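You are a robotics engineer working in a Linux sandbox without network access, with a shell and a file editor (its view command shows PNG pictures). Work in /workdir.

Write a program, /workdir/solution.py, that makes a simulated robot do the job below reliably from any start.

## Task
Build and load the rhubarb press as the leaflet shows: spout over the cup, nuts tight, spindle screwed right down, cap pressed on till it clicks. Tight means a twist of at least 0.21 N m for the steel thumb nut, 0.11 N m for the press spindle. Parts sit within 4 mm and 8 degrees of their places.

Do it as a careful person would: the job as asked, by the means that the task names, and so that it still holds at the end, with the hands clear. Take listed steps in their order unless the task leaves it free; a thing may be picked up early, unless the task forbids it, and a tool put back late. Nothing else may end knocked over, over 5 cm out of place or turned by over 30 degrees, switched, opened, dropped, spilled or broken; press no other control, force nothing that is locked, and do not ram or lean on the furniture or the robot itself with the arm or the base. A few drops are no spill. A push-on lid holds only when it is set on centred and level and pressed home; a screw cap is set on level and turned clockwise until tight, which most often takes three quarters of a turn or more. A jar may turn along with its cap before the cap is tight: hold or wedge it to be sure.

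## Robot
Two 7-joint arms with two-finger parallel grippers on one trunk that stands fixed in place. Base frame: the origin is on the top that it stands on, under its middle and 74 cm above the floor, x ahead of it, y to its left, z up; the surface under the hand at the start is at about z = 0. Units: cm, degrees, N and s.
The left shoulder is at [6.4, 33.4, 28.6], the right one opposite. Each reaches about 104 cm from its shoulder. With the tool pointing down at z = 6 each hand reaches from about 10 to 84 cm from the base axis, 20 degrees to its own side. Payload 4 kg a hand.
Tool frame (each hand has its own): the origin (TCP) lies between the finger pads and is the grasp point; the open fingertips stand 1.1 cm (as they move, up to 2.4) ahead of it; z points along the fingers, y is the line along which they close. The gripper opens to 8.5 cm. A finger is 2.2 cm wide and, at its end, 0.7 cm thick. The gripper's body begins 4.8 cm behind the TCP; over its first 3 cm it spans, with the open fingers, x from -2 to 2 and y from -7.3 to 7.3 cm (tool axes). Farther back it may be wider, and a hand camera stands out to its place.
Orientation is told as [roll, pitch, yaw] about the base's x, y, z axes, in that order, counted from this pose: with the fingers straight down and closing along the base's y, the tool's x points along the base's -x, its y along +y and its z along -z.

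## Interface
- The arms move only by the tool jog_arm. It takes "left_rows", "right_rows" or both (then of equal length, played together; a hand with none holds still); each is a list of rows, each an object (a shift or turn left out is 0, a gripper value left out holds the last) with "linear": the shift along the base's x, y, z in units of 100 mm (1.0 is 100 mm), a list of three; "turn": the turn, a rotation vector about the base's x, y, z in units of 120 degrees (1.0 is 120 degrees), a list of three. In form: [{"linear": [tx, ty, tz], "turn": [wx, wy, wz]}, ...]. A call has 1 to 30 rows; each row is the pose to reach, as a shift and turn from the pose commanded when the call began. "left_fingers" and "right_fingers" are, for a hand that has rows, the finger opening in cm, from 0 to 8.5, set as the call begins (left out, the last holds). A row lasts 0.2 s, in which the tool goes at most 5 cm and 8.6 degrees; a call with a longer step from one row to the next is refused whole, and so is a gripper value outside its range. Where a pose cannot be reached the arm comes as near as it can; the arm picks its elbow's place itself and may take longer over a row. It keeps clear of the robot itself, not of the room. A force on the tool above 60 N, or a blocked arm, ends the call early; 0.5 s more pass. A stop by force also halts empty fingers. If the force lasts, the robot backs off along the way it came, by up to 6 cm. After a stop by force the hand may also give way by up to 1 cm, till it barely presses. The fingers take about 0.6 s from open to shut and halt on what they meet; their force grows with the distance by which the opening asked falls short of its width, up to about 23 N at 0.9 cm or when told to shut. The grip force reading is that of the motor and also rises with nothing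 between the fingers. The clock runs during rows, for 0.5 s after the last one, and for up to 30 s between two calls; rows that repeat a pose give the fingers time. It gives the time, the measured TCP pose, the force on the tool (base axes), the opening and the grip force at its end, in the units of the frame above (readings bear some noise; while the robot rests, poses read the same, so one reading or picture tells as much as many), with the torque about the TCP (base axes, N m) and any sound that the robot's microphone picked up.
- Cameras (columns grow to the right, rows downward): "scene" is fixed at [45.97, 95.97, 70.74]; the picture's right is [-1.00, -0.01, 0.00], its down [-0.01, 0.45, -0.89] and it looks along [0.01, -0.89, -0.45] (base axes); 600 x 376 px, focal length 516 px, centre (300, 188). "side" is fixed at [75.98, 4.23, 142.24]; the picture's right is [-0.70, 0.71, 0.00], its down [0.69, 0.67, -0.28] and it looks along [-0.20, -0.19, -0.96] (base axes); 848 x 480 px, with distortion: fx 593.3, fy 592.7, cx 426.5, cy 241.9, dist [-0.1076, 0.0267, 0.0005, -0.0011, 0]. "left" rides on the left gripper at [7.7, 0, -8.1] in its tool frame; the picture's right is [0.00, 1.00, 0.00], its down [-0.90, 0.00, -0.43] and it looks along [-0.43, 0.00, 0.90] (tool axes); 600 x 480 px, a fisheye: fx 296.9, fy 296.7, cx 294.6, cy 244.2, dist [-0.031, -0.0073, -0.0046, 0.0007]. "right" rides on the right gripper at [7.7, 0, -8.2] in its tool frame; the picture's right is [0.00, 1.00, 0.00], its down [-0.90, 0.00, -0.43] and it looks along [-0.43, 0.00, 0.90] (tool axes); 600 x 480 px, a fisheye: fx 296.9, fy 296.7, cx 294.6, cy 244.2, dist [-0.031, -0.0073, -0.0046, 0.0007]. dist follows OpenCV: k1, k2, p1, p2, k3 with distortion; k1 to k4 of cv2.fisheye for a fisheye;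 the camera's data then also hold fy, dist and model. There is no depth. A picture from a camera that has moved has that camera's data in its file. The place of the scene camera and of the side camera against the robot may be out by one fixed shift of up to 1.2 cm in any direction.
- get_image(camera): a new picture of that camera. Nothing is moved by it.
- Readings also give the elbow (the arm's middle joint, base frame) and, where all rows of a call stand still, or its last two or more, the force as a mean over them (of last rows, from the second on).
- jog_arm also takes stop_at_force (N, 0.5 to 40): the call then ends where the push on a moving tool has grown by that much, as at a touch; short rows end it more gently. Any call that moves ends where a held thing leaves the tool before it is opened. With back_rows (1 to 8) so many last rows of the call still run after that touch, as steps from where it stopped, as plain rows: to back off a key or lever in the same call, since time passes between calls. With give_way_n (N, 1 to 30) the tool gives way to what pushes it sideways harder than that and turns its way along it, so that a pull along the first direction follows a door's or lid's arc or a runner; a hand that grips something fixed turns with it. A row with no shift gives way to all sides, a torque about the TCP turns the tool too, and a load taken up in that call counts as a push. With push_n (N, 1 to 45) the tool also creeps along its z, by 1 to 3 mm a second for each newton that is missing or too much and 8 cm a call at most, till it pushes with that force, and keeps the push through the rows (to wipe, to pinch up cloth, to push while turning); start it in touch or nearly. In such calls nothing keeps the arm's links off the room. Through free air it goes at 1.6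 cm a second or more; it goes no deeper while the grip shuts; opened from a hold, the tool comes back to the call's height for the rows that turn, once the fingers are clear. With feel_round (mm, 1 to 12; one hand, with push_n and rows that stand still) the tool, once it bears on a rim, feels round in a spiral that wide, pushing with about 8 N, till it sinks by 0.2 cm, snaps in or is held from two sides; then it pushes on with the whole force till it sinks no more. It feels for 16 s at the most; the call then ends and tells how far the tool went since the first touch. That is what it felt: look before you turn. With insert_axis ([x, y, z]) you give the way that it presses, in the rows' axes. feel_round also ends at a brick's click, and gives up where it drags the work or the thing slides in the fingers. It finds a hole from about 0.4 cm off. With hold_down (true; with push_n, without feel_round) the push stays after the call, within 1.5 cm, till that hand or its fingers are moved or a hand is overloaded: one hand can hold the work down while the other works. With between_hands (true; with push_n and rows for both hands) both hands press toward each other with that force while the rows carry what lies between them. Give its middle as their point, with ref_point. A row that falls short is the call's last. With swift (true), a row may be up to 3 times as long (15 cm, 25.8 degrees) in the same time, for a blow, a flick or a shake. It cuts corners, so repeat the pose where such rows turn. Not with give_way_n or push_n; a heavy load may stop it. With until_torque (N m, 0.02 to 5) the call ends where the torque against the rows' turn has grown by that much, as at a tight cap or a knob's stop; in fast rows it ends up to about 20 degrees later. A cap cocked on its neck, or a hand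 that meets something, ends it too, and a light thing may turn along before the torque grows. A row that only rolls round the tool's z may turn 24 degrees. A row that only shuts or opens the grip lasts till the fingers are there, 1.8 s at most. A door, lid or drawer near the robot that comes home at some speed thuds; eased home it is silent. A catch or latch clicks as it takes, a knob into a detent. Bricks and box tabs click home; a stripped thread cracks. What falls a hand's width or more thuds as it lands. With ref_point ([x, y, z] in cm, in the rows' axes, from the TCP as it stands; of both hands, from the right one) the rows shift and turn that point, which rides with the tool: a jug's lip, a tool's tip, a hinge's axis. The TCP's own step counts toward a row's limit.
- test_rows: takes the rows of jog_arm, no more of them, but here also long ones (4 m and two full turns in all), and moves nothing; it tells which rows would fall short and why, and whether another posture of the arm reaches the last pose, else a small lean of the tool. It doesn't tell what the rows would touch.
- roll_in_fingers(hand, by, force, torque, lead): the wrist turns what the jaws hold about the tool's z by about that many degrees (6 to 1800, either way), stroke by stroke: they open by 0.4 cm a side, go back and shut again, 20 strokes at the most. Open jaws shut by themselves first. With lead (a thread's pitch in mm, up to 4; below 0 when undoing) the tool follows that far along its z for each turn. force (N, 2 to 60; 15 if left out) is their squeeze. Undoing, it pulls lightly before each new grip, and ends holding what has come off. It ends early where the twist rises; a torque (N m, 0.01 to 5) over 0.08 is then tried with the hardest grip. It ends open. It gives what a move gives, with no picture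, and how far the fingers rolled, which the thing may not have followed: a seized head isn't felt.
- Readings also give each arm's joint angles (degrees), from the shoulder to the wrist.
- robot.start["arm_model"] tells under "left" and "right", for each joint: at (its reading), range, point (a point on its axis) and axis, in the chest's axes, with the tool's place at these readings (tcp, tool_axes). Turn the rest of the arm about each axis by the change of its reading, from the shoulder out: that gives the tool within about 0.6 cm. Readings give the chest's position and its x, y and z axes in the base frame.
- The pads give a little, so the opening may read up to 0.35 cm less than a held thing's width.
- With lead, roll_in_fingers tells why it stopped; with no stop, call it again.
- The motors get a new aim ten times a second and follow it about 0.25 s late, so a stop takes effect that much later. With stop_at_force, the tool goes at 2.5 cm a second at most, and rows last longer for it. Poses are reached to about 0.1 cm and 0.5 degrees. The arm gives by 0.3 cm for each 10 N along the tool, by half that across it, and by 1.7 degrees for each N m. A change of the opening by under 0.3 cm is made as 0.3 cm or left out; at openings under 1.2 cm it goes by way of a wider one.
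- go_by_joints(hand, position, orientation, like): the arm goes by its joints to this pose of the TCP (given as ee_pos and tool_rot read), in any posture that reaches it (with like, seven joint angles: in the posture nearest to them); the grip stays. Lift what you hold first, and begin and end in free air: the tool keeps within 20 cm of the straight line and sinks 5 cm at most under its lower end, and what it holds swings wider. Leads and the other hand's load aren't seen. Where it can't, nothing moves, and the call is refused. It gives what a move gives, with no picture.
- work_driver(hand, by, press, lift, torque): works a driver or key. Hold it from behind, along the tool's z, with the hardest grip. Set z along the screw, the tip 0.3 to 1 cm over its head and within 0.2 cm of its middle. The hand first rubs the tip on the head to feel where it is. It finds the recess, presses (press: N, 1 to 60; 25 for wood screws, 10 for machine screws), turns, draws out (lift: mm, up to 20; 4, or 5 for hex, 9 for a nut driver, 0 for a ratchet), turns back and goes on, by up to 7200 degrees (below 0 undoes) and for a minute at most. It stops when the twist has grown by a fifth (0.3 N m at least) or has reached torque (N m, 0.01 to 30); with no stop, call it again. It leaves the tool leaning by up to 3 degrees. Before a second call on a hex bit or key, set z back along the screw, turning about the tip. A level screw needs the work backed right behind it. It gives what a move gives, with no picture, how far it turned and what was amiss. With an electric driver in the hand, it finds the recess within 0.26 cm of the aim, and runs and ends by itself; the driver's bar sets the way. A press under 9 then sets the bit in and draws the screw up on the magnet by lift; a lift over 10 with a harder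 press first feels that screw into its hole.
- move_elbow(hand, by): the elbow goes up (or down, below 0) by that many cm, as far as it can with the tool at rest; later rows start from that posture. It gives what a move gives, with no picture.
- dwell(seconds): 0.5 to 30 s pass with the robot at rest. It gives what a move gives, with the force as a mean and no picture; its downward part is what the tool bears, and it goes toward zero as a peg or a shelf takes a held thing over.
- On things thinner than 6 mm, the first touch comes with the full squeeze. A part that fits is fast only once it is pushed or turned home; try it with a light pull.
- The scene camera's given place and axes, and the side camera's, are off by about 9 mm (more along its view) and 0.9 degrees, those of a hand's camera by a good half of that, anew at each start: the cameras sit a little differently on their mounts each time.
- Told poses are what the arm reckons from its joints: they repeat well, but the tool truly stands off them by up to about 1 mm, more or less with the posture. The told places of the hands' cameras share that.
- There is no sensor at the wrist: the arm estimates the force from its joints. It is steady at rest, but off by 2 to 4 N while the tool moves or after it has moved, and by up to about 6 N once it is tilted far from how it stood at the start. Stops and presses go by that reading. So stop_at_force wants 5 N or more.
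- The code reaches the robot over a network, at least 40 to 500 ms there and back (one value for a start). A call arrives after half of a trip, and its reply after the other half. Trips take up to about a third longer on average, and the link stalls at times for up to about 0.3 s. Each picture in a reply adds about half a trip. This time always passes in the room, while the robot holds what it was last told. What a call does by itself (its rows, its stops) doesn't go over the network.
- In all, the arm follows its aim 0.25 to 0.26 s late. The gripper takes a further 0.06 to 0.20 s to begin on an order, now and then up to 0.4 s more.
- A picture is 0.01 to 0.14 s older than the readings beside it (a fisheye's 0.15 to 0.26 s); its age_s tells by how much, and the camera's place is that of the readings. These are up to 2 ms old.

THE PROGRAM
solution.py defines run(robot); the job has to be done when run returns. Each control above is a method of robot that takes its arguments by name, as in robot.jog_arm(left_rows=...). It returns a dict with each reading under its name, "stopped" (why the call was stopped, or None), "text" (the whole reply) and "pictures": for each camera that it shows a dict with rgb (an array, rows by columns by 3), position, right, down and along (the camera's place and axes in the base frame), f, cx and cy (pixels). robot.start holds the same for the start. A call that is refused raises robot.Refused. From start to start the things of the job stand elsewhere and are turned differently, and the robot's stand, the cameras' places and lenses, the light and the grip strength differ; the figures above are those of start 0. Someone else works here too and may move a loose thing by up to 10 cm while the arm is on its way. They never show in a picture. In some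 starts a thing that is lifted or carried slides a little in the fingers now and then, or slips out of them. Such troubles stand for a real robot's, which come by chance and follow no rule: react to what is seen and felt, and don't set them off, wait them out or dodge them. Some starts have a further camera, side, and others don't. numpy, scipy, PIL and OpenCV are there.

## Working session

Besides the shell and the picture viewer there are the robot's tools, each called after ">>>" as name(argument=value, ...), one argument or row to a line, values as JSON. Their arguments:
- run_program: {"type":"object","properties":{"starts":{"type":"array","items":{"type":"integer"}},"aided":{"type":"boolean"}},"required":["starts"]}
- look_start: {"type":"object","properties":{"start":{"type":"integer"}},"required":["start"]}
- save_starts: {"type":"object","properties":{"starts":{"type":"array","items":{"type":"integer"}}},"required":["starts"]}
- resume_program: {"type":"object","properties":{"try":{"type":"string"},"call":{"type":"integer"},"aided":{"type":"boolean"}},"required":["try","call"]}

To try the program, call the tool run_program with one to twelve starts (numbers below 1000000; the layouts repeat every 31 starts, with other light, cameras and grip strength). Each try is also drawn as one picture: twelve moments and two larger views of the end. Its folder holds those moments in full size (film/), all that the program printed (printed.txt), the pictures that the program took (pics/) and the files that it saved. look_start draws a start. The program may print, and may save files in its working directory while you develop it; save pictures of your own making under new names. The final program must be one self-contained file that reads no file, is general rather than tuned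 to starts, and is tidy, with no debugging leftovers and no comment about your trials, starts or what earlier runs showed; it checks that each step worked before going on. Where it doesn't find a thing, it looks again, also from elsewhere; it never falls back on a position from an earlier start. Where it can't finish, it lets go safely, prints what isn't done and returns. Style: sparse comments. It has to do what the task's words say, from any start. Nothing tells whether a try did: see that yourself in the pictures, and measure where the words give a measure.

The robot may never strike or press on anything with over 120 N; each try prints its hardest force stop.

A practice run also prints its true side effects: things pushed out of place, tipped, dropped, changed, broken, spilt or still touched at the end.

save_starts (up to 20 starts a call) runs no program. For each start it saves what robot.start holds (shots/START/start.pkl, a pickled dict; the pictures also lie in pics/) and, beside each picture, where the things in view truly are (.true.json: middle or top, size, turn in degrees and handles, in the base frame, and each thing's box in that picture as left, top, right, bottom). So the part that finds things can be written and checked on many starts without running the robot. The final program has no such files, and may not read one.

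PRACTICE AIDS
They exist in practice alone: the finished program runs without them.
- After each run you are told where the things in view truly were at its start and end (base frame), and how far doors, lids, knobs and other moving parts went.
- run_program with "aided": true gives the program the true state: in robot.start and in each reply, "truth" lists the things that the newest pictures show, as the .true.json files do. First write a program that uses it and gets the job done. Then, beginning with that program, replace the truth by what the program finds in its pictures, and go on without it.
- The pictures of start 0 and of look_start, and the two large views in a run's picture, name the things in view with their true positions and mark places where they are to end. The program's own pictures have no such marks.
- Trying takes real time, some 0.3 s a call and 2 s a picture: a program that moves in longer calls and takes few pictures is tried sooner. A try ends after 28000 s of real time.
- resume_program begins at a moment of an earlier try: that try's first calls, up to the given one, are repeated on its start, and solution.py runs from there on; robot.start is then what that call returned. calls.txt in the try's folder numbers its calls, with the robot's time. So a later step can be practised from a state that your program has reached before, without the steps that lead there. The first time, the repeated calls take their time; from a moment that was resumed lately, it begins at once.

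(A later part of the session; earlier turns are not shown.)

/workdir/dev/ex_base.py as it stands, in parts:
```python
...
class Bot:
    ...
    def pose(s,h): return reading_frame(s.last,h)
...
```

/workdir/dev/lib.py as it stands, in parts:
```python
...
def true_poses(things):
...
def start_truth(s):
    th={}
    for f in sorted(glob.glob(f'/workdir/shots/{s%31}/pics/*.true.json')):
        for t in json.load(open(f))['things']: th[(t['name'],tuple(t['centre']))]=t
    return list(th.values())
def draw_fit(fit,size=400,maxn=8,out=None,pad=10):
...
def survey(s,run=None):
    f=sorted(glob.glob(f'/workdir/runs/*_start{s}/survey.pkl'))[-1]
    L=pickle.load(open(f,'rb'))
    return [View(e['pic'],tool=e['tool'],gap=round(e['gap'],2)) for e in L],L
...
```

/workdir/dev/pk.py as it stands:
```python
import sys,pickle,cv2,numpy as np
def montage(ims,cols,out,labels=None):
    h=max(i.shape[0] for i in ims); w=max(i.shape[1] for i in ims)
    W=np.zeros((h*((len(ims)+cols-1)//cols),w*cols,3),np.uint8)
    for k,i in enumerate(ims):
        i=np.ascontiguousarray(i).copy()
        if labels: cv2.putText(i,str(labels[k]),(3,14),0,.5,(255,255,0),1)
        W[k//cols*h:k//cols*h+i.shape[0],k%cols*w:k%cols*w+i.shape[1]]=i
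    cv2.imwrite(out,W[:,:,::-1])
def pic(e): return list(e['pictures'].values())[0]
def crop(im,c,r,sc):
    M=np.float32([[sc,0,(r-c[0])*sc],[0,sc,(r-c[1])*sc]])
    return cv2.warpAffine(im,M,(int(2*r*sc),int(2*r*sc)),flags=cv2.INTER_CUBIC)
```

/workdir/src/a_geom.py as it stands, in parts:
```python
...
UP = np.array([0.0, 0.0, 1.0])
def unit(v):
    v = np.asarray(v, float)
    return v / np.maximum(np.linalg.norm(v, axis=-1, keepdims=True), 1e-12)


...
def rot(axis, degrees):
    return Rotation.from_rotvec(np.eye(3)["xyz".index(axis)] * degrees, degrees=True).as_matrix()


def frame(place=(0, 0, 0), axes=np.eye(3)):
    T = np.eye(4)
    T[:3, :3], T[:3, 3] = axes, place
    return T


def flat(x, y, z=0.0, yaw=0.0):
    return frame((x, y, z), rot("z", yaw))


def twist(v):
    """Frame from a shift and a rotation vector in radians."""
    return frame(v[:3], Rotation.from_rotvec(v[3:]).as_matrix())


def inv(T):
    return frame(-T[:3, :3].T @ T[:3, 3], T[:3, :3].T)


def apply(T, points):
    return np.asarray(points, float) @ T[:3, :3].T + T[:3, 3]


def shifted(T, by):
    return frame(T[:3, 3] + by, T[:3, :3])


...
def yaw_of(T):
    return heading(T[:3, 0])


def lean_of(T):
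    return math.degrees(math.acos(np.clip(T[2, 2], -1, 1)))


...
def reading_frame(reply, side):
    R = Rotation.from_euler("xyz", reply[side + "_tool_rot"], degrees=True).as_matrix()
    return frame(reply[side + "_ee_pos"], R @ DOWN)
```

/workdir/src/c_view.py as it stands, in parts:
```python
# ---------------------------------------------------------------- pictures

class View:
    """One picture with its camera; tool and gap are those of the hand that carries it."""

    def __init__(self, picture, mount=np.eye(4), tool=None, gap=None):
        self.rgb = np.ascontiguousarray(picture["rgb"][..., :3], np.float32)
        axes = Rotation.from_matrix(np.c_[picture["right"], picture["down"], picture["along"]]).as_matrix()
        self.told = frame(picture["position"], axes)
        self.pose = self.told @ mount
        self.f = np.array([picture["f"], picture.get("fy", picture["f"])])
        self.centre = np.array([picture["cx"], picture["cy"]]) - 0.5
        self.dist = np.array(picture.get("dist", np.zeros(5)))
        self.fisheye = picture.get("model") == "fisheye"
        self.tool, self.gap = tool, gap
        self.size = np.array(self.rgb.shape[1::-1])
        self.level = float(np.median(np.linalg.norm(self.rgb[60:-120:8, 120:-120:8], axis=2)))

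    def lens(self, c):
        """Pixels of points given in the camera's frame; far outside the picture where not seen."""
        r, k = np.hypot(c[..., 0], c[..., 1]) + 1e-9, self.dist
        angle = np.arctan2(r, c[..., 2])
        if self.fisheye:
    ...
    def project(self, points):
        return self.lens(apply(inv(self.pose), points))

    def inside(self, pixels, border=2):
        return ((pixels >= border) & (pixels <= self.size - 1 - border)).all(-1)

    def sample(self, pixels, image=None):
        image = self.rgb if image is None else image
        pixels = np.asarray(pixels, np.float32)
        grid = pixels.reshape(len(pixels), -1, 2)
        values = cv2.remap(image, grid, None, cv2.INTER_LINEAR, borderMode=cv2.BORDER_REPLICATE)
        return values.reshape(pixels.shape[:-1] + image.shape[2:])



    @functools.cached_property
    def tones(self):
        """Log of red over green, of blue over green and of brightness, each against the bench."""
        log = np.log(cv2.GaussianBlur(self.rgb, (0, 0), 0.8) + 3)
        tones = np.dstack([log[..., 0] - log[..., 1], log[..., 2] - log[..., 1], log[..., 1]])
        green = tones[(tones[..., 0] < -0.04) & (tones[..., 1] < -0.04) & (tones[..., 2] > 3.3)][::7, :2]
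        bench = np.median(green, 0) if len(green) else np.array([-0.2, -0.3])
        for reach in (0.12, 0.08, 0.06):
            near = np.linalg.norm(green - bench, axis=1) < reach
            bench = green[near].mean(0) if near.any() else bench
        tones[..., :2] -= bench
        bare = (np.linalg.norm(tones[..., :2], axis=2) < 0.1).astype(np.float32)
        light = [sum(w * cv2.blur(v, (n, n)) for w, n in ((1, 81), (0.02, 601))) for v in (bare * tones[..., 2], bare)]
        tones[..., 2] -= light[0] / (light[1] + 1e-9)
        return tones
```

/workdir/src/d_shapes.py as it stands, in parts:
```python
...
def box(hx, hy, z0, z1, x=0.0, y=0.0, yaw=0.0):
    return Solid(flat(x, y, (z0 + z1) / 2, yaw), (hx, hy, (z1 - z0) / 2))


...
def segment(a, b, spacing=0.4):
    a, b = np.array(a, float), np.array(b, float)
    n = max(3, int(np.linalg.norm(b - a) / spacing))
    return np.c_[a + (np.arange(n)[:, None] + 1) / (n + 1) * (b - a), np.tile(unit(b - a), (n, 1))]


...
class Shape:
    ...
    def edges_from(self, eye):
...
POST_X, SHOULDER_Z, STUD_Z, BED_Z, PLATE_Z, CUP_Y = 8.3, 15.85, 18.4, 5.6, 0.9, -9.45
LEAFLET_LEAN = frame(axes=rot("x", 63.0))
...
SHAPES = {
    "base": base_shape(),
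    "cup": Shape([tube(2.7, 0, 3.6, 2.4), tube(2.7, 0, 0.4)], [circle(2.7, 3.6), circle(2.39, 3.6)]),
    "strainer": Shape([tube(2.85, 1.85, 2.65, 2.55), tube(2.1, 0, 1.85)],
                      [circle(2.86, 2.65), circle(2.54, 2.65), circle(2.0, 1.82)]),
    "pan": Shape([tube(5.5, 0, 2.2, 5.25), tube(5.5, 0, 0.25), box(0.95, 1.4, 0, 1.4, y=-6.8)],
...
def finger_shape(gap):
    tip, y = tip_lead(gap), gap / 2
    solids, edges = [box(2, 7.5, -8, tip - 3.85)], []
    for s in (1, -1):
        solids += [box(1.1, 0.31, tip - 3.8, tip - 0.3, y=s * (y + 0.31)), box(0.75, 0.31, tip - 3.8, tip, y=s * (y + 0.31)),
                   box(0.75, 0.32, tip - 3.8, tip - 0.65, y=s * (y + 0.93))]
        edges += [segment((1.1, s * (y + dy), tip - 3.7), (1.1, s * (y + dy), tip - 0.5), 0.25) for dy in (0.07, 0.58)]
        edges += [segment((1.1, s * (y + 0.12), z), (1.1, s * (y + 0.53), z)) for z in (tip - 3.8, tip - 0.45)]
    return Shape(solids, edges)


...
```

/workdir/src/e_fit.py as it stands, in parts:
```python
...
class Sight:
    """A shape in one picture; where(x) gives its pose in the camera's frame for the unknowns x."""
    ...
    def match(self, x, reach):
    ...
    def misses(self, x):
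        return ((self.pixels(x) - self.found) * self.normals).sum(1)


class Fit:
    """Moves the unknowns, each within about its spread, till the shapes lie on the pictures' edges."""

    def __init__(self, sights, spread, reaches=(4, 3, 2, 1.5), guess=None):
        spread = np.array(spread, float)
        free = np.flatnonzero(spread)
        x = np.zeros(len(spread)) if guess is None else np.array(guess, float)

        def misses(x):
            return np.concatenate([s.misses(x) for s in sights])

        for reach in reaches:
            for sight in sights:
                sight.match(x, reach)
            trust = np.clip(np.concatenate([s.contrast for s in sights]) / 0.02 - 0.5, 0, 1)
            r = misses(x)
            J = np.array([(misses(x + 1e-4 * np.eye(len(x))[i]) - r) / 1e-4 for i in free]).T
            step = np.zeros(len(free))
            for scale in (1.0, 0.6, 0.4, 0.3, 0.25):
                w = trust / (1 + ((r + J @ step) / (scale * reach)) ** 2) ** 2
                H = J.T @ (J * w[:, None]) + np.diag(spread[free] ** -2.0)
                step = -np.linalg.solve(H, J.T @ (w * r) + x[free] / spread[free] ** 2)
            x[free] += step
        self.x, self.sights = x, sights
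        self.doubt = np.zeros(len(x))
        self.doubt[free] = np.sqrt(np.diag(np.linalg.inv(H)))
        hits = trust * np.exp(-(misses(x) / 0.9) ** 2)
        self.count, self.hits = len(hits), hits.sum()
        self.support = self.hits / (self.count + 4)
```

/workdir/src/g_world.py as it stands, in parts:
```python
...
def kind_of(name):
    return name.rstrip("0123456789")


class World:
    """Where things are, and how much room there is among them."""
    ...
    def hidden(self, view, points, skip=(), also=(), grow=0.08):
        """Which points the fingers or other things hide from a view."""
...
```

View /workdir/pics/m1.png

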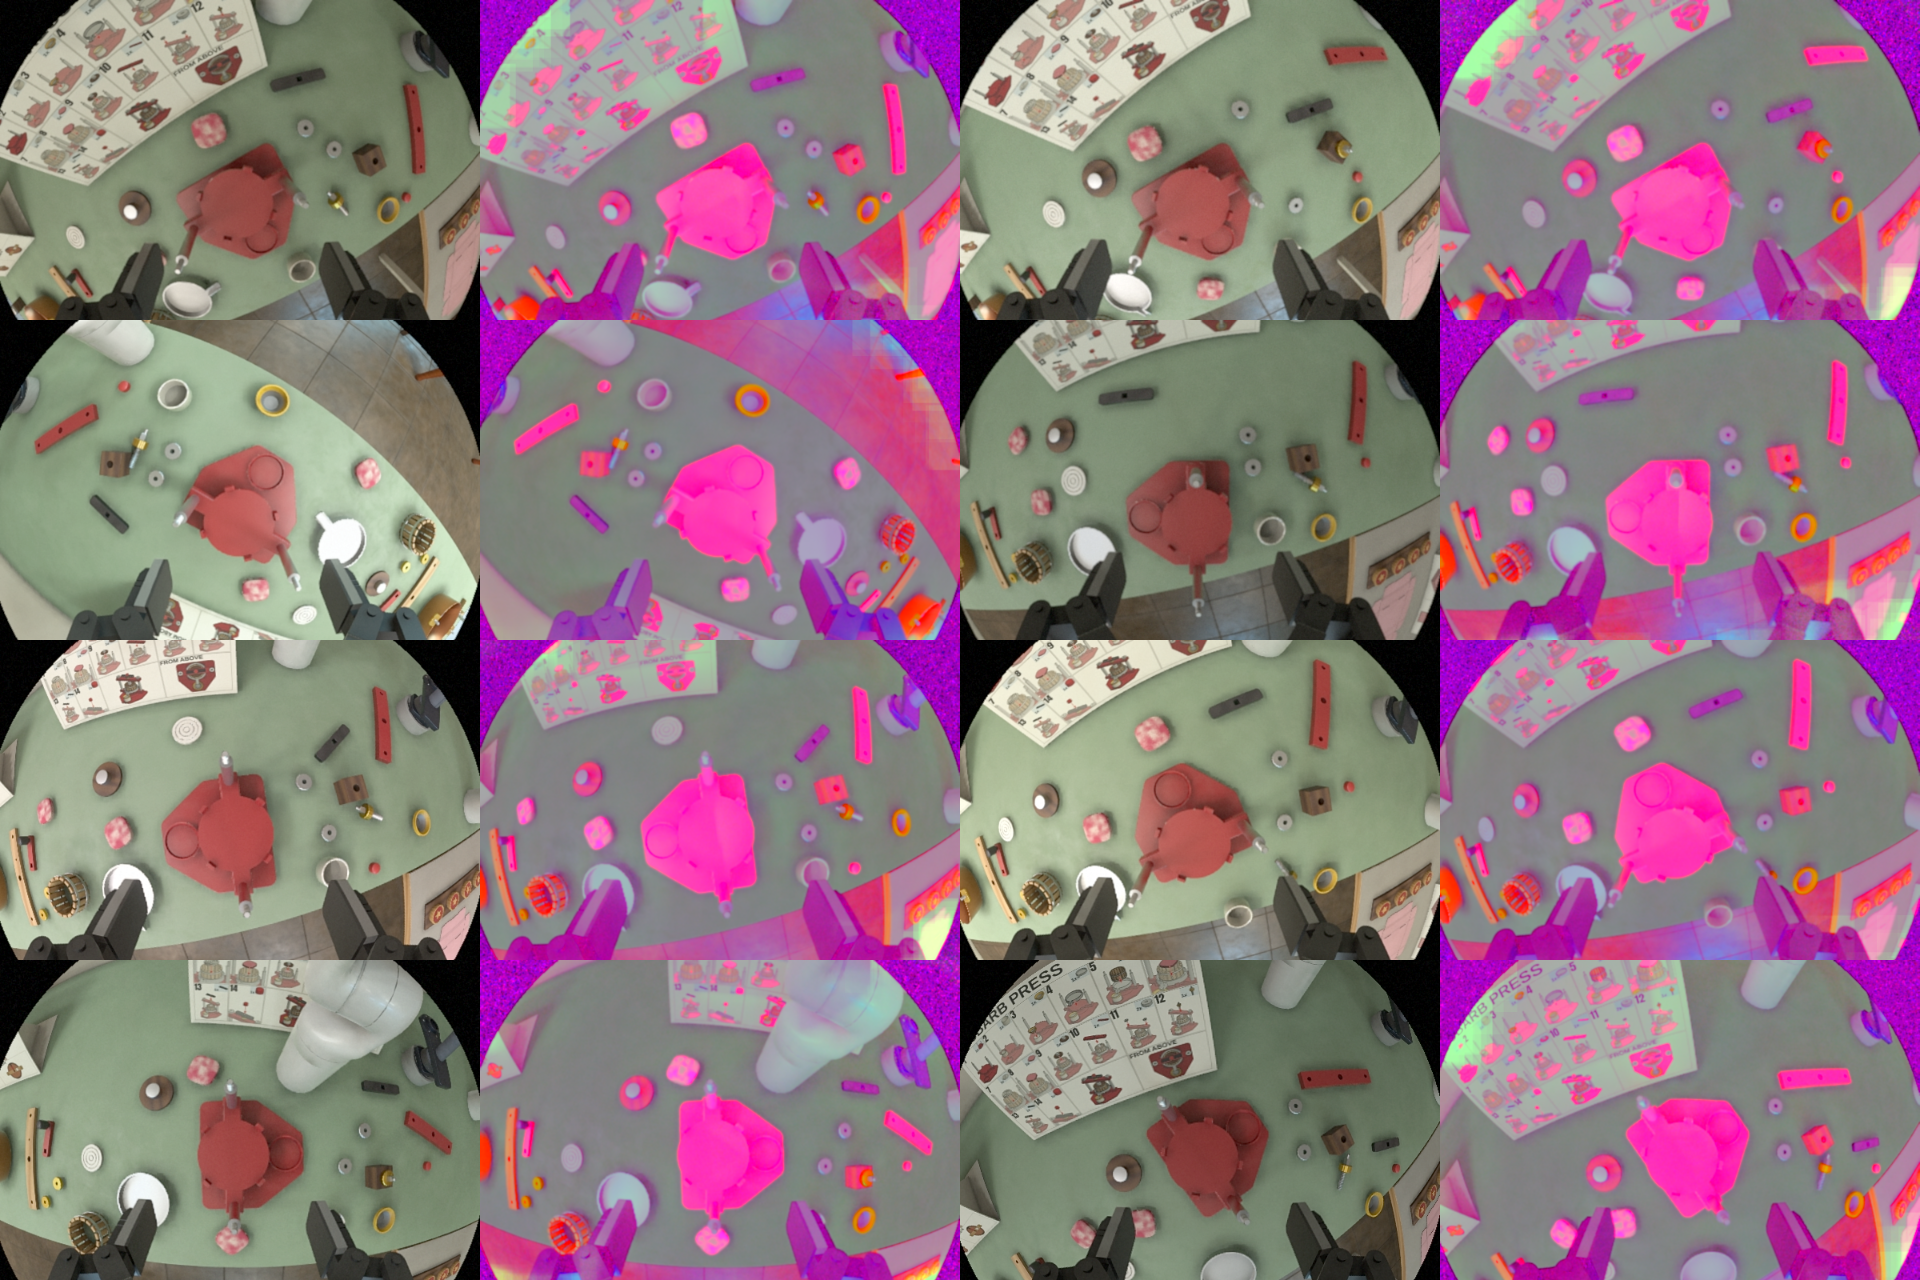

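```bash
cd /workdir; cat > /tmp/t.py <<'E'
exec(open('/workdir/dev/lib.py').read())
def ring(r,z,n=12): a=np.arange(n)*2*np.pi/n; return np.c_[r*np.cos(a),r*np.sin(a),np.full(n,z)]
pat={'cup':[ring(2.55,3.6),ring(1.2,3.0)],'strainer':[ring(2.55,2.5),ring(.8,1.7)],'pan':[ring(3,1.5),ring(5.37,2.2)],'basket':[ring(4,5.8,16),ring(2.5,4)],'bag':[ring(1.4,1.8)],'disc':[ring(1.6,.9)],'plate':[ring(2.8,1),ring(.6,2.8)],
'beam':[np.c_[np.array([-6,-4,-2,2,4,6.]),np.zeros(6),np.full(6,1.8)]],'handle':[np.c_[np.array([-4,-2,2,4.]),np.zeros(4),np.full(4,1.3)]],'nut':[ring(.93,1.6)],'cap':[ring(.4,1.6)],'base':[ring(3,5.6),ring(1,.9)+[0,-10,0]]}
S={}
for s in (0,3,4,9,11,19,24,29):
    V,L=survey(s); P=true_poses(start_truth(s)); W=World(); W.poses=P; B=P['base']
    for v in V:
        if np.linalg.norm(v.pose[:2,3]-B[:2,3])>35: continue
        f=Fit([Sight(v,SHAPES['base'],lambda x:inv(v.told@twist(x))@B,lambda v,p:W.hidden(v,p,['base']))],[.6]*3+[.012]*3,(9,7,5,4,3,2,1.5))
        if f.support<.5: print('bad',s,round(f.support,2)); continue
        v.pose=v.told@twist(f.x)
        for n,T in P.items():
            for i,p in enumerate(pat.get(kind_of(n),[])):
                w=apply(T,p); px=v.project(w); ok=v.inside(px)&~W.hidden(v,w,[n],grow=.3)
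                if ok.all() and np.linalg.norm(T[:2,3]-v.pose[:2,3])<42: S.setdefault((kind_of(n),i),[]).append(v.sample(px,v.tones))
        for n,T in P.items():
            if kind_of(n) in('nut','disc','handle'):
                w=apply(T,ring(3.5 if n!='handle' else 6,0)); px=v.project(w); ok=v.inside(px)&~W.hidden(v,w,grow=.5)
                if ok.any(): S.setdefault(('bench',0),[]).append(v.sample(px[ok],v.tones))
for k,v in S.items():
    v=np.vstack(v); print(k,len(v),'a',np.percentile(v[:,0],[3,20,50,80,97]),'b',np.percentile(v[:,1],[3,20,50,80,97]),'l',np.percentile(v[:,2],[3,20,50,80,97]))
E
python3 /tmp/t.py
```

```text
bad 3 0.0
bad 4 0.0
bad 9 0.0
bad 24 0.0
('base', 0) 288 a [1.06 1.19 1.28 1.35 1.39] b [0.18 0.2  0.21 0.22 0.24] l [-1.1  -1.03 -0.93 -0.81 -0.64]
('base', 1) 300 a [0.86 0.98 1.11 1.22 1.3 ] b [0.16 0.18 0.2  0.22 0.23] l [-1.17 -1.03 -0.89 -0.73 -0.53]
('strainer', 0) 156 a [0.32 0.35 0.37 0.41 0.45] b [-1.14 -0.86 -0.72 -0.58 -0.42] l [-0.29 -0.1   0.03  0.13  0.22]
('strainer', 1) 168 a [0.06 0.13 0.16 0.2  0.26] b [-0.05  0.15  0.19  0.23  0.28] l [-0.85 -0.69 -0.54 -0.31 -0.11]
('bag', 0) 444 a [0.49 0.56 0.65 0.85 0.97] b [0.21 0.23 0.26 0.33 0.37] l [-0.51 -0.35 -0.14 -0.01  0.1 ]
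('plate', 0) 264 a [0.25 0.37 0.42 0.45 0.48] b [-0.07 -0.02  0.03  0.09  0.16] l [-0.88 -0.75 -0.62 -0.52 -0.14]
('plate', 1) 264 a [0.13 0.16 0.17 0.18 0.19] b [0.17 0.2  0.22 0.24 0.29] l [-0.02  0.14  0.32  0.47  0.73]
('beam', 0) 48 a [1.28 1.3  1.33 1.38 1.43] b [0.17 0.19 0.19 0.21 0.23] l [-1.11 -1.09 -1.03 -0.97 -0.86]
('handle', 0) 44 a [0.17 0.19 0.2  0.21 0.22] b [0.15 0.17 0.18 0.19 0.2 ] l [-1.07 -1.01 -0.93 -0.88  0.13]
('nut', 0) 348 a [0.12 0.16 0.17 0.18 0.19] b [0.15 0.16 0.18 0.19 0.24] l [-0.13 -0.06 -0.    0.11  0.46]
('cap', 0) 120 a [1.02 1.16 1.27 1.32 1.36] b [0.08 0.12 0.16 0.18 0.21] l [-1.01 -0.91 -0.84 -0.75 -0.55]
('bench', 0) 663 a [-0.02 -0.02 -0.01  0.    0.02] b [-0.03 -0.02 -0.    0.01  0.03] l [-0.22 -0.09  0.01  0.07  0.13]
('pan', 0) 216 a [0.11 0.13 0.15 0.17 0.17] b [0.19 0.22 0.25 0.27 0.31] l [0.14 0.41 0.62 0.72 0.82]
('pan', 1) 216 a [0.09 0.12 0.14 0.15 0.17] b [0.18 0.2  0.22 0.24 0.27] l [-0.41  0.18  0.34  0.45  0.56]
('basket', 0) 192 a [0.24 0.29 0.33 0.36 0.38] b [-0.17 -0.08 -0.06 -0.04 -0.02] l [-0.23 -0.08  0.03  0.13  0.27]
('basket', 1) 168 a [0.05 0.29 0.35 0.46 0.53] b [-0.55 -0.4  -0.17 -0.06  0.02] l [-1.68 -1.33 -1.02 -0.2   0.08]
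('disc', 0) 216 a [0.16 0.17 0.17 0.18 0.18] b [0.16 0.17 0.18 0.19 0.22] l [0.27 0.33 0.37 0.42 0.48]
('cup', 0) 108 a [0.12 0.14 0.15 0.17 0.19] b [0.11 0.13 0.15 0.18 0.21] l [0.15 0.24 0.32 0.4  0.48]
('cup', 1) 120 a [0.16 0.18 0.18 0.19 0.2 ] b [0.08 0.1  0.12 0.13 0.15] l [-0.85 -0.59 -0.36 -0.18 -0.09]
```

```bash
cd /workdir; python3 - <<'E'
p='/workdir/src/c_view.py'; s=open(p).read()
s=s.replace('''# ---------------------------------------------------------------- pictures
''','''# ---------------------------------------------------------------- pictures

TONES = {
    "bench": ((-0.1, 0.04), (-0.12, 0.07), (-9, 9)),
    "thing": ((0.11, 9), (-9, 9), (-9, 9)),
    "red": ((0.8, 9), (-0.1, 0.45), (-9, -0.2)),
    "pink": ((0.4, 1.1), (0.15, 0.5), (-0.6, 0.6)),
    "brass": ((0.2, 0.7), (-9, -0.35), (-1.2, 9)),
    "grey": ((0.11, 0.26), (0.09, 0.4), (-0.6, 9)),
    "pale": ((0.11, 0.26), (0.09, 0.3), (0.15, 9)),
    "black": ((0.11, 0.3), (0.09, 0.4), (-9, -0.55)),
    "walnut": ((0.28, 0.65), (-0.15, 0.2), (-1.6, -0.3)),
    "pine": ((0.22, 0.5), (-0.35, 0.05), (-0.4, 0.7)),
}


def likeness(tones, name):
    low, high = np.float32(TONES[name]).T
    off = np.maximum(np.maximum(low - tones, tones - high), 0) / np.float32([0.06 + 0.25 * max(low[0], 0), 0.1, 0.4])
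    return np.maximum(1 - off.sum(-1), 0)

''')
s=s.replace("bare = (np.linalg.norm(tones[..., :2], axis=2) < 0.1)","bare = (np.linalg.norm(tones[..., :2], axis=2) < 0.06)")
open(p,'w').write(s)
E
cat > src/f_find.py <<'E'
# ---------------------------------------------------------------- finding things

def ring(r, z, n=12):
    a = np.arange(n) * 2 * math.pi / n
    return np.c_[r * np.cos(a), r * np.sin(a), np.full(n, z)]


def spots(xs, ys, zs):
    return np.array(list(itertools.product(xs, ys, zs)), float)


LYING = frame((0, 0, 0.57), rot("y", 77.4))
LYING[0, 3] = -4.7

# For each thing: the turns to try, and patches of its surface with their tones.
LOOKS = {
    "base": (range(0, 360, 4), [("red", np.vstack([ring(4, BED_Z, 6), spots([-8.5, 8.5], [-4, 4.5], [1]), spots([-2, 2], [-11.5], [1])]))]),
    "leaflet": (range(0, 360, 2), [("bench", spots([-19, -10, 0, 10, 19], [-1.5], [0])),
                                   ("thing", apply(LEAFLET_LEAN, spots([-20, -10, 0, 10, 20], [1.2, 5.6], [0]))),
                                   ("bench", spots([-22.5, 22.5], [0, 1], [0]))]),
    "cup": ([0], [("grey", ring(2.55, 3.6)), ("thing", ring(1.5, 3.6)), ("bench", ring(3.7, 3.6))]),
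    "strainer": ([0], [("brass", ring(2.6, 2.5)), ("thing", ring(0.9, 2)), ("bench", ring(3.8, 2.5))]),
    "pan": (range(0, 360, 5), [("grey", np.vstack([ring(4.6, 2, 8), ring(1.5, 2, 3)])), ("bench", ring(6.5, 2)),
                               ("thing", spots([-0.5, 0.5], [-6.3, -7.0, -7.7], [1.5]))]),
    "basket": (range(0, 22, 3), [("pine", ring(4.0, 5.8, 16)), ("bench", ring(5.4, 5.8))]),
    "bag": (range(0, 90, 6), [("pink", np.vstack([ring(2.0, 1.5, 8), ring(0.8, 1.5, 3)])), ("bench", ring(3.9, 1.5))]),
    "disc": ([0], [("pale", np.vstack([ring(2.4, 1, 8), ring(1.0, 1, 4)])), ("bench", ring(3.7, 1))]),
    "plate": ([0], [("walnut", ring(2.9, 1)), ("grey", ring(0.7, 2.8, 6)), ("bench", ring(4.4, 1))]),
    "beam": (range(0, 180, 2), [("red", spots([-9.3, -6, -2, 2, 6, 9.3], [-0.9, 0.9], [1.8])),
                                ("bench", np.vstack([spots([-8, 0, 8], [-2.7, 2.7], [1.8]), spots([-11, 11], [0], [1.8])]))]),
    "nut": ([0], [("grey", ring(0.95, 1.6, 8)), ("bench", ring(2.2, 1.6))]),
    "spindle": (range(0, 360, 6), [("brass", apply(LYING, spots([-1.0], [-0.7, 0, 0.7], [4.5, 5.1]))),
                                   ("thing", apply(LYING, spots([-0.3], [0], [0.6, 1.4, 2.2, 3.0, 6.3]))),
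                                   ("bench", apply(LYING, spots([0], [-1.5, 1.5], [0.5, 2.0, 7.0])))]),
    "handle": (range(0, 180, 3), [("black", spots([-4.5, -2, 2, 4.5], [-0.5, 0.5], [1.3])),
                                  ("bench", np.vstack([spots([-4, 0, 4], [-2, 2], [1.3]), spots([-6.2, 6.2], [0], [1.3])]))]),
    "cap": ([0], [("red", ring(0.6, 1.5, 6)), ("bench", ring(1.9, 1.5))]),
    "holder": (range(0, 90, 5), [("walnut", spots([-1.7, 1.7], [-1.7, 1.7], [4.5])), ("bench", ring(4.0, 4.5))]),
}


class Chart:
    """The bench from above, in layers of height, as several views show it."""

    def __init__(self, world, views, centre, half, step, skip=()):
        self.world, self.views, self.step, self.skip = world, views, step, skip
        axis = np.arange(-half, half, step)
        self.cells = np.dstack([*np.meshgrid(axis + centre[0], axis + centre[1]), np.zeros((len(axis),) * 2)])
        self.layers = {}

    def sights(self, z):
        """For each view, the pixels of a layer's cells and how much they tell."""
        if z not in self.layers:
            points, self.layers[z] = self.cells + UP * z, []
            for view in self.views:
                pixels = view.project(points)
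                seen = view.inside(pixels)
                seen[seen] = ~self.world.hidden(view, points[seen], self.skip, grow=0.3)
                weight = seen * (view.pose[2, 3] - z) ** 2 * 2500 ** 2 / ((points - view.pose[:3, 3]) ** 2).sum(-1) ** 3
                self.layers[z].append((view, np.float32(pixels), np.float32(weight)))
        return self.layers[z]

    def layer(self, z, tone):
        """Likeness to a tone, or for None the edges as complex numbers of twice their angle."""
        if (z, tone) not in self.layers:
            total, weights = (0.003 if tone else 0), 0.01
            for view, pixels, weight in self.sights(z):
                if tone:
                    value = likeness(view.sample(pixels, view.tones), tone)
                else:
                    image = view.sample(pixels, view.soft)
                    dx, dy = (cv2.Sobel(image, -1, *d) / (8 * view.level) for d in ((1, 0), (0, 1)))
                    xx, yy, xy = (cv2.GaussianBlur(v.sum(-1), (0, 0), 0.6) for v in (dx * dx, dy * dy, dx * dy))
                    value = (yy - xx - 2j * xy) / (xx + yy + 0.05 ** 2)
                total, weights = total + weight * value, weights + weight
            self.layers[z, tone] = (total / weights).ravel()
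        return self.layers[z, tone]

    def gather(self, seeds, points, tone):
        offsets = np.round(points[:, :2] / self.step).astype(int) @ [1, len(self.cells)]
        return np.array([self.layer(round(2 * z) / 2, tone).take(seeds + offset, mode="clip") for offset, z in zip(offsets, points[:, 2])])

    def search(self, kind, allowed=None, most=6):
        """The likeliest resting poses of a kind of thing, as (score, pose)."""
        turns, patches = LOOKS[kind]
        rest = LYING if kind == "spindle" else np.eye(4)
        edges = SHAPES[kind].edges_from(apply(inv(rest), UP * 200))
        points, ways = apply(rest, edges[:, :3]), edges[:, 3:] @ rest[:3, :3].T
        plain = (points[:, 2] < 6.2) & (np.abs(ways[:, 2]) < 0.92)
        points, ways = points[plain], unit(ways[plain, :2]) @ [1, 1j]
        best, yaws = np.zeros(self.cells.shape[:2]), np.zeros(self.cells.shape[:2])
        for yaw in turns:
            R, seeds, score = rot("z", yaw).T, np.arange(best.size) if allowed is None else np.flatnonzero(allowed), 1.0
            for tone, patch in patches:
                share = self.gather(seeds, patch @ R, tone).mean(0)
                score = score * (np.minimum(0.3 + share, 1) if tone == "bench" else share)
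                seeds, score = seeds[score > 0.3], score[score > 0.3]
            if len(seeds):
                turned = np.conj(ways * np.exp(1j * math.radians(yaw)))[:, None] ** 2
                score = score * (self.gather(seeds, points @ R, None) * turned).real.mean(0)
                better = score > best.flat[seeds]
                best.flat[seeds[better]], yaws.flat[seeds[better]] = score[better], yaw
        peaks = np.flatnonzero((best > 0.03) & (best == ndimage.maximum_filter(best, int(3 / self.step))))
        peaks = peaks[np.argsort(-best.flat[peaks])][:most]
        return [(best.flat[i], flat(*self.cells.reshape(-1, 3)[i], yaws.flat[i]) @ rest) for i in peaks]
E
python3 - <<'E'
p='/workdir/src/c_view.py'; s=open(p).read()
s=s.replace('''    @functools.cached_property
    def tones''','''    @functools.cached_property
    def soft(self):
        return cv2.GaussianBlur(self.rgb, (0, 0), np.clip(30 / self.pose[2, 3], 0.7, 2))

    @functools.cached_property
    def tones''').replace("log = np.log(cv2.GaussianBlur(self.rgb, (0, 0), 0.8) + 3)","log = np.log(self.soft + 3)")
open(p,'w').write(s)
E
cat > /tmp/t.py <<'E'
exec(open('/workdir/dev/lib.py').read())
for s in (0,3,4,9,11,19,24,29):
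    V,L=survey(s); P=true_poses(start_truth(s)); B=P['base']; W=World(); t=time.time(); o=[]
    for v in V[:3]:
        c=Chart(W,[v],B[:2,3]+[3,-2],22,.4).search('base')
        sc,T=c[0]
        f=Fit([Sight(v,SHAPES['base'],lambda x:inv(v.pose)@T@twist(x),W.hidden)],[1,1,.6,.012,.012,.05],(5,4,3,2,1.5))
        o.append('%.2f/%d %s %.1f sup %.2f'%(sc,len(c),(inv(B)@T)[:2,3].round(1),yaw_of(inv(B)@T),f.support))
    print(s,' | '.join(o),round(time.time()-t,1))
E
python3 /tmp/t.py
```

```text
0 0.62/6 [ 0.4 -0.1] -3.0 sup 0.72 | 0.64/6 [0.1 0.1] 1.0 sup 0.74 | 0.63/6 [-0.4  0.1] 1.0 sup 0.64 1.4
3 0.60/6 [-0.4  0.1] -3.0 sup 0.71 | 0.64/6 [-0.1 -0.1] 1.0 sup 0.76 | 0.62/6 [ 0.4 -0.1] 1.0 sup 0.70 1.4
4 0.49/6 [-0.1 -0.4] -1.0 sup 0.66 | 0.63/6 [-0.1  0.7] -1.0 sup 0.78 | 0.55/6 [0.4 0.7] -1.0 sup 0.78 1.2
9 0.69/6 [-0.5  0.3] 1.0 sup 0.60 | 0.61/6 [-0.2  0.1] 1.0 sup 0.74 | 0.75/6 [ 0.2 -0.1] 1.0 sup 0.79 1.2
11 0.59/6 [-0.4 -0.2] 2.0 sup 0.80 | 0.59/6 [-0.1 -0.4] 2.0 sup 0.79 | 0.72/6 [0.4 0.2] 2.0 sup 0.87 1.4
19 0.61/6 [0.2 0.1] -0.0 sup 0.78 | 0.66/6 [0.2 0.1] -0.0 sup 0.81 | 0.70/6 [-0.2 -0.1] -0.0 sup 0.82 1.3
24 0.66/6 [0.2 0.4] -2.0 sup 0.76 | 0.65/6 [-0.2  0. ] -2.0 sup 0.79 | 0.74/6 [-0.2  0. ] -2.0 sup 0.68 1.4
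29 0.69/6 [-0.7 -0.4] 3.0 sup 0.82 | 0.66/6 [ 0.7 -0.8] 3.0 sup 0.79 | 0.73/6 [0.8 0.9] -1.0 sup 0.85 1.6
```

```bash
cd /workdir; python3 - <<'E'
p='/workdir/src/e_fit.py'; s=open(p).read()
s=s.replace('''    """Moves the unknowns, each within about its spread, till the shapes lie on the pictures' edges."""

    def __init__(self, sights, spread, reaches=(4, 3, 2, 1.5), guess=None):''','''    """Moves the unknowns, each within about its spread, till the shapes lie on the pictures' edges."""

    def __init__(self, sights, spread, reaches=(4, 3, 2, 1.5), guess=None, matched=False):''')
s=s.replace('''            for sight in sights:
                sight.match(x, reach)
''','''            for sight in () if matched else sights:
                sight.match(x, reach)
''')
open(p,'w').write(s)
p='/workdir/src/f_find.py'; s=open(p).read()
s+='''

def fit_resting(world, name, pose, views, reaches=(4, 3, 2, 1.5)):
    """Pose of a thing that rests where it should, and how well the pictures bear it out."""
    def moved(x):
        return shifted(frame(pose[:3, 3], Rotation.from_rotvec(x[3:6]).as_matrix() @ pose[:3, :3]), x[:3])

    def lying(x):
        return moved(x) @ flat(0, 0, 4.1) @ twist([0, 0, 0, 0, x[6], 0]) @ flat(0, 0, -4.1)

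    place = lying if lean_of(pose) > 45 else moved
    turn = 0.1 if len(LOOKS[kind_of(name)][0]) > 1 else 0
    sights = [Sight(v, SHAPES[kind_of(name)], lambda x, v=v: inv(v.pose) @ place(x), functools.partial(world.hidden, skip=[name]))
              for v in views]
    fit = Fit(sights, [1, 1, 0, 0, 0, turn, 0.15 * (place is lying)], reaches)
    return place(fit.x), fit


def calibrate(world, views, camera, mount):
    """The hand camera's true seat, and the base's pose, from views of the base and of the fingers."""
    base, shape = world.poses["base"], SHAPES["base"]
    hidden = functools.partial(world.hidden, skip=["base"])
    sights = []
    for view in views:
        sight = Sight(view, shape, lambda x, v=view: inv(v.pose) @ base @ twist(x), hidden)
        sight.match(np.zeros(6), 1)
        if sight.share > 0.3:
            fit = Fit([sight], [1, 1, 0.6, 0.012, 0.012, 0.05], (10, 8, 6, 4, 3, 2, 1.5))
            sights += [sight] if fit.support > 0.5 else []
    if not sights:
        return None
    for i, sight in enumerate(sights):
        sight.where = lambda x, v=sight.view, i=i: inv(shifted(v.told, x[12 + 3 * i:15 + 3 * i]) @ mount @ twist(x[:6])) @ base @ twist(x[6:12])
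    spread = [0.4] * 3 + [0.008] * 3 + [2, 2, 0, 0, 0, 0.1] + [0.01] * (3 * len(sights))
    fit = Fit(sights, spread, (30, 10, 4), matched=True)
    fingers = [Sight(v, finger_shape(v.gap), lambda x: inv(camera @ mount @ twist(x[:6]))) for v in views[-3:]]
    fit = Fit(sights + fingers, spread, (3, 2, 1.5), fit.x)
    return mount @ twist(fit.x[:6]), base @ twist(fit.x[6:12]), fit
'''
open(p,'w').write(s)
E
cat >> dev/lib.py <<'E'
def vec(T): return np.r_[T[:3,3],Rotation.from_matrix(T[:3,:3]).as_rotvec(degrees=True)]
E
cat > /tmp/t.py <<'E'
exec(open('/workdir/dev/lib.py').read())
ims=[]
for s in (0,3,4,9,11,19,24,29):
    V,L=survey(s); P=true_poses(start_truth(s)); B=P['base']; W=World(); t=time.time(); o=[]
    st=pickle.load(open(f'shots/{s}/start.pkl','rb')); side=L[0]['side']; cam=inv(reading_frame(st,side))@View(st['pictures'][side]).told
    W.poses['base']=Chart(W,V[:1],B[:2,3]+[3,-2],22,.4).search('base')[0][1]
    for vv in (V[:3],V):
        M,b,f=calibrate(W,vv,cam,np.eye(4))
        print(s,len(f.sights),vec(M),vec(inv(B)@b)[[0,1,5]],round(f.support,2),[round(float(np.mean(np.abs(q.misses(f.x))<.7)),2) for q in f.sights[-1:]],round(time.time()-t,1),vec(cam)[:3])
    f.sights=f.sights[-1:]; ims+=draw_fit(f,800)
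montage([i[250:550] for i in ims],2,'pics/m1.png')
print(np.load('dev/mount1.npy'))
E
python3 /tmp/t.py
```

```text
0 6 [-0.26 -0.13 -0.18 -0.04 -0.06  0.38] [ 0.01 -0.04 -0.68] 0.74 [0.93] 0.7 [ 7.68 -0.01 -8.18]
0 6 [-0.28 -0.12 -0.19 -0.02 -0.05  0.25] [ 0.01 -0.04 -0.54] 0.74 [0.87] 0.9 [ 7.68 -0.01 -8.18]
3 6 [0.18 0.13 0.26 0.25 0.29 0.32] [-0.07  0.1  -0.52] 0.73 [0.87] 0.7 [ 7.65 -0.02 -8.21]
3 6 [0.2  0.14 0.24 0.27 0.25 0.52] [-0.07  0.11 -0.72] 0.74 [0.93] 0.9 [ 7.65 -0.02 -8.21]
4 5 [-0.64 -0.2  -1.01 -0.54  0.08 -0.27] [ 0.03  0.05 -0.38] 0.77 [0.89] 0.6 [ 7.72  0.05 -8.08]
4 5 [-0.64 -0.22 -0.98 -0.57  0.09 -0.24] [ 0.03  0.05 -0.42] 0.76 [0.89] 0.8 [ 7.72  0.05 -8.08]
9 6 [-0.34  0.24 -1.15  0.11  0.29  0.07] [-0.03  0.03 -0.15] 0.72 [0.74] 0.6 [ 7.72 -0.02 -8.2 ]
9 7 [-0.23  0.32 -1.    0.23  0.13 -0.08] [-0.02  0.04 -0.06] 0.72 [1.0] 0.8 [ 7.72 -0.02 -8.2 ]
11 6 [-0.03  0.07  1.35 -0.4   0.16 -0.19] [-0.03  0.04  0.06] 0.77 [0.52] 0.7 [ 7.72 -0.01 -8.22]
11 7 [-0.02  0.05  1.4  -0.42  0.12 -0.17] [-0.01  0.03  0.03] 0.76 [0.7] 1.0 [ 7.72 -0.01 -8.22]
19 6 [ 0.02  0.29 -0.21  0.59  0.28  0.41] [-0.03 -0.03 -0.03] 0.78 [0.87] 0.6 [ 7.69 -0.04 -8.19]
19 6 [ 0.02  0.3  -0.22  0.59  0.28  0.42] [-0.03 -0.03 -0.04] 0.78 [0.87] 0.8 [ 7.69 -0.04 -8.19]
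24 6 [ 0.14 -0.25 -0.78 -0.36  0.27 -0.19] [ 0.04  0.04 -0.19] 0.78 [0.89] 0.7 [ 7.68 -0.02 -8.17]
24 7 [ 0.15 -0.15 -0.69 -0.22  0.23 -0.82] [0.04 0.06 0.36] 0.8 [0.91] 0.9 [ 7.68 -0.02 -8.17]
29 6 [-0.65 -0.5  -0.49 -0.31 -0.57  0.69] [-0.09  0.08  0.48] 0.8 [0.91] 0.7 [ 7.67 -0.02 -8.19]
29 7 [-0.71 -0.41 -0.38 -0.18 -0.49  0.94] [-0.09  0.09  0.2 ] 0.8 [0.89] 0.9 [ 7.67 -0.02 -8.19]
[-0.32 -0.27 -0.2  -0.   -0.    0.  ]
```

View /workdir/pics/m1.png

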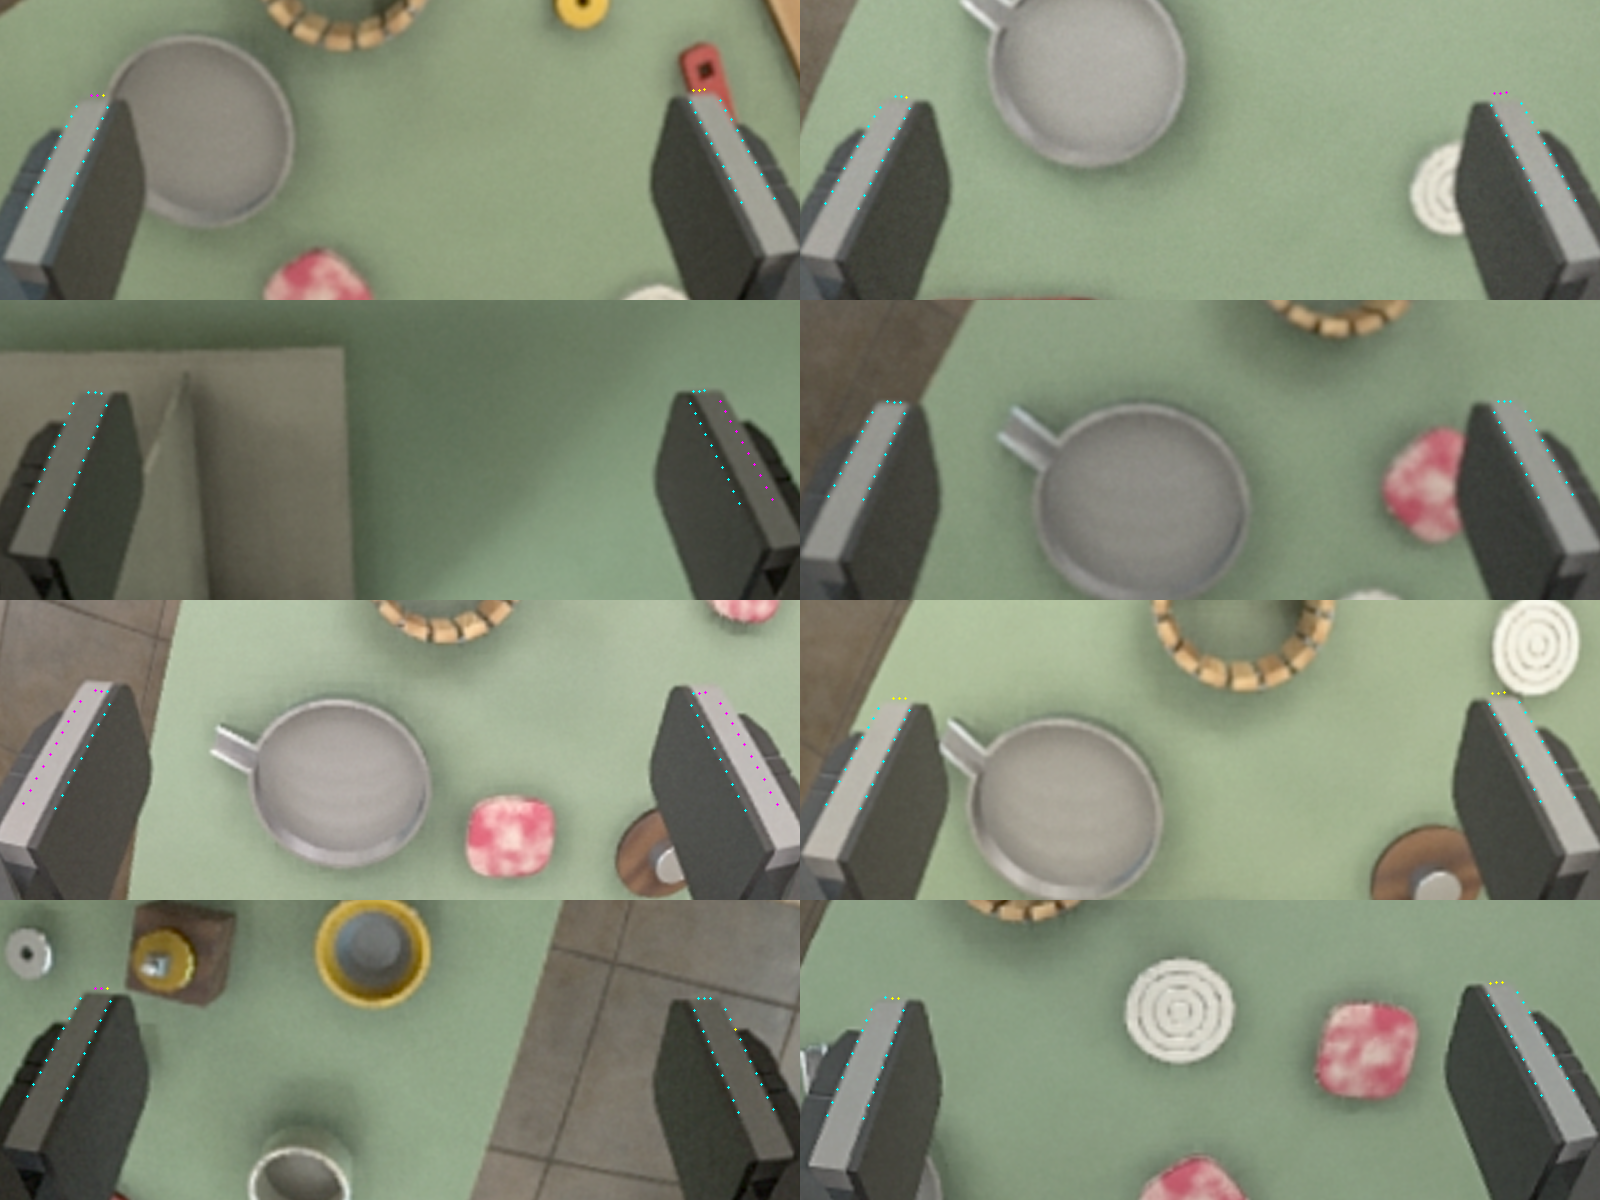

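```bash
cd /workdir; python3 - <<'E'
p='/workdir/src/d_shapes.py'; s=open(p).read()
s=s.replace("solids, edges = [box(2, 7.5, -8, tip - 3.85)], []","solids, edges = [box(1.15, 7.5, -8, tip - 3.95), box(2, 7.5, -9, tip - 4.8)], []")
s=s.replace('''        edges += [segment((1.1, s * (y + 0.12), z), (1.1, s * (y + 0.53), z)) for z in (tip - 3.8, tip - 0.45)]
''','''        edges += [segment((1.1, s * (y + 0.12), tip - 3.8), (1.1, s * (y + 0.53), tip - 3.8)),
                  segment((-1.1, s * y, tip - 3.5), (-1.1, s * y, tip - 0.6), 0.25), segment((-0.7, s * y, tip), (0.7, s * y, tip), 0.15)]
''')
open(p,'w').write(s)
E
cat > /tmp/t.py <<'E'
exec(open('/workdir/dev/lib.py').read())
ims=[]
for s in (0,3,4,9,11,19,24,29):
    V,L=survey(s); P=true_poses(start_truth(s)); B=P['base']; W=World(); t=time.time(); o=[]
    st=pickle.load(open(f'shots/{s}/start.pkl','rb')); side=L[0]['side']; cam=inv(reading_frame(st,side))@View(st['pictures'][side]).told
    W.poses['base']=Chart(W,V[:1],B[:2,3]+[3,-2],22,.4).search('base')[0][1]
    M,b,f=calibrate(W,V,cam,np.eye(4))
    fs=[Sight(v,finger_shape(v.gap),lambda x:inv(cam@M@twist(x))) for v in V]
    g=max((Fit(fs,[.5,.5,.5,1e-4,1e-4,.003],(3,3,2,2,1.5),[0,0,dz,0,0,0]) for dz in(-.4,0,.4)),key=lambda g:g.support)
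    g=Fit(fs,[.5,.5,.5,1e-4,1e-4,.003],(1.5,),g.x)
    print(s,vec(M),vec(twist(g.x)),round(g.support,2),V[0].f,V[0].centre,V[0].dist)
    g.sights=g.sights[1:2]; ims+=draw_fit(g,950)
montage([i[330:630] for i in ims],2,'pics/m1.png')
E
python3 /tmp/t.py
```

```text
0 [-0.31 -0.17 -0.11 -0.08  0.    0.  ] [ 0.   -0.01  0.02 -0.    0.    0.03] 0.85 [296.9 296.7] [294.1 243.7] [-0.03 -0.01 -0.    0.  ]
3 [0.15 0.07 0.35 0.18 0.33 0.11] [-0.   -0.01  0.01 -0.   -0.   -0.02] 0.85 [296.9 296.7] [294.1 243.7] [-0.03 -0.01 -0.    0.  ]
4 [-0.65 -0.22 -0.97 -0.57  0.1  -0.31] [-0.08  0.06  0.15 -0.   -0.   -0.11] 0.85 [296.9 296.7] [294.1 243.7] [-0.03 -0.01 -0.    0.  ]
9 [-0.23  0.32 -1.    0.23  0.13 -0.07] [ 0.   -0.    0.02 -0.    0.    0.08] 0.86 [296.9 296.7] [294.1 243.7] [-0.03 -0.01 -0.    0.  ]
11 [-0.02  0.03  1.42 -0.44  0.14 -0.18] [0.   0.07 0.33 0.   0.   0.02] 0.6 [296.9 296.7] [294.1 243.7] [-0.03 -0.01 -0.    0.  ]
19 [-0.01  0.26 -0.14  0.55  0.33  0.22] [ 0.01 -0.01  0.03 -0.    0.    0.05] 0.84 [296.9 296.7] [294.1 243.7] [-0.03 -0.01 -0.    0.  ]
24 [ 0.16 -0.17 -0.66 -0.24  0.23 -0.81] [ 0.02 -0.01  0.03 -0.    0.    0.26] 0.8 [296.9 296.7] [294.1 243.7] [-0.03 -0.01 -0.    0.  ]
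29 [-0.73 -0.42 -0.37 -0.23 -0.42  0.85] [-0.   -0.    0.01 -0.    0.   -0.03] 0.81 [296.9 296.7] [294.1 243.7] [-0.03 -0.01 -0.    0.  ]
```

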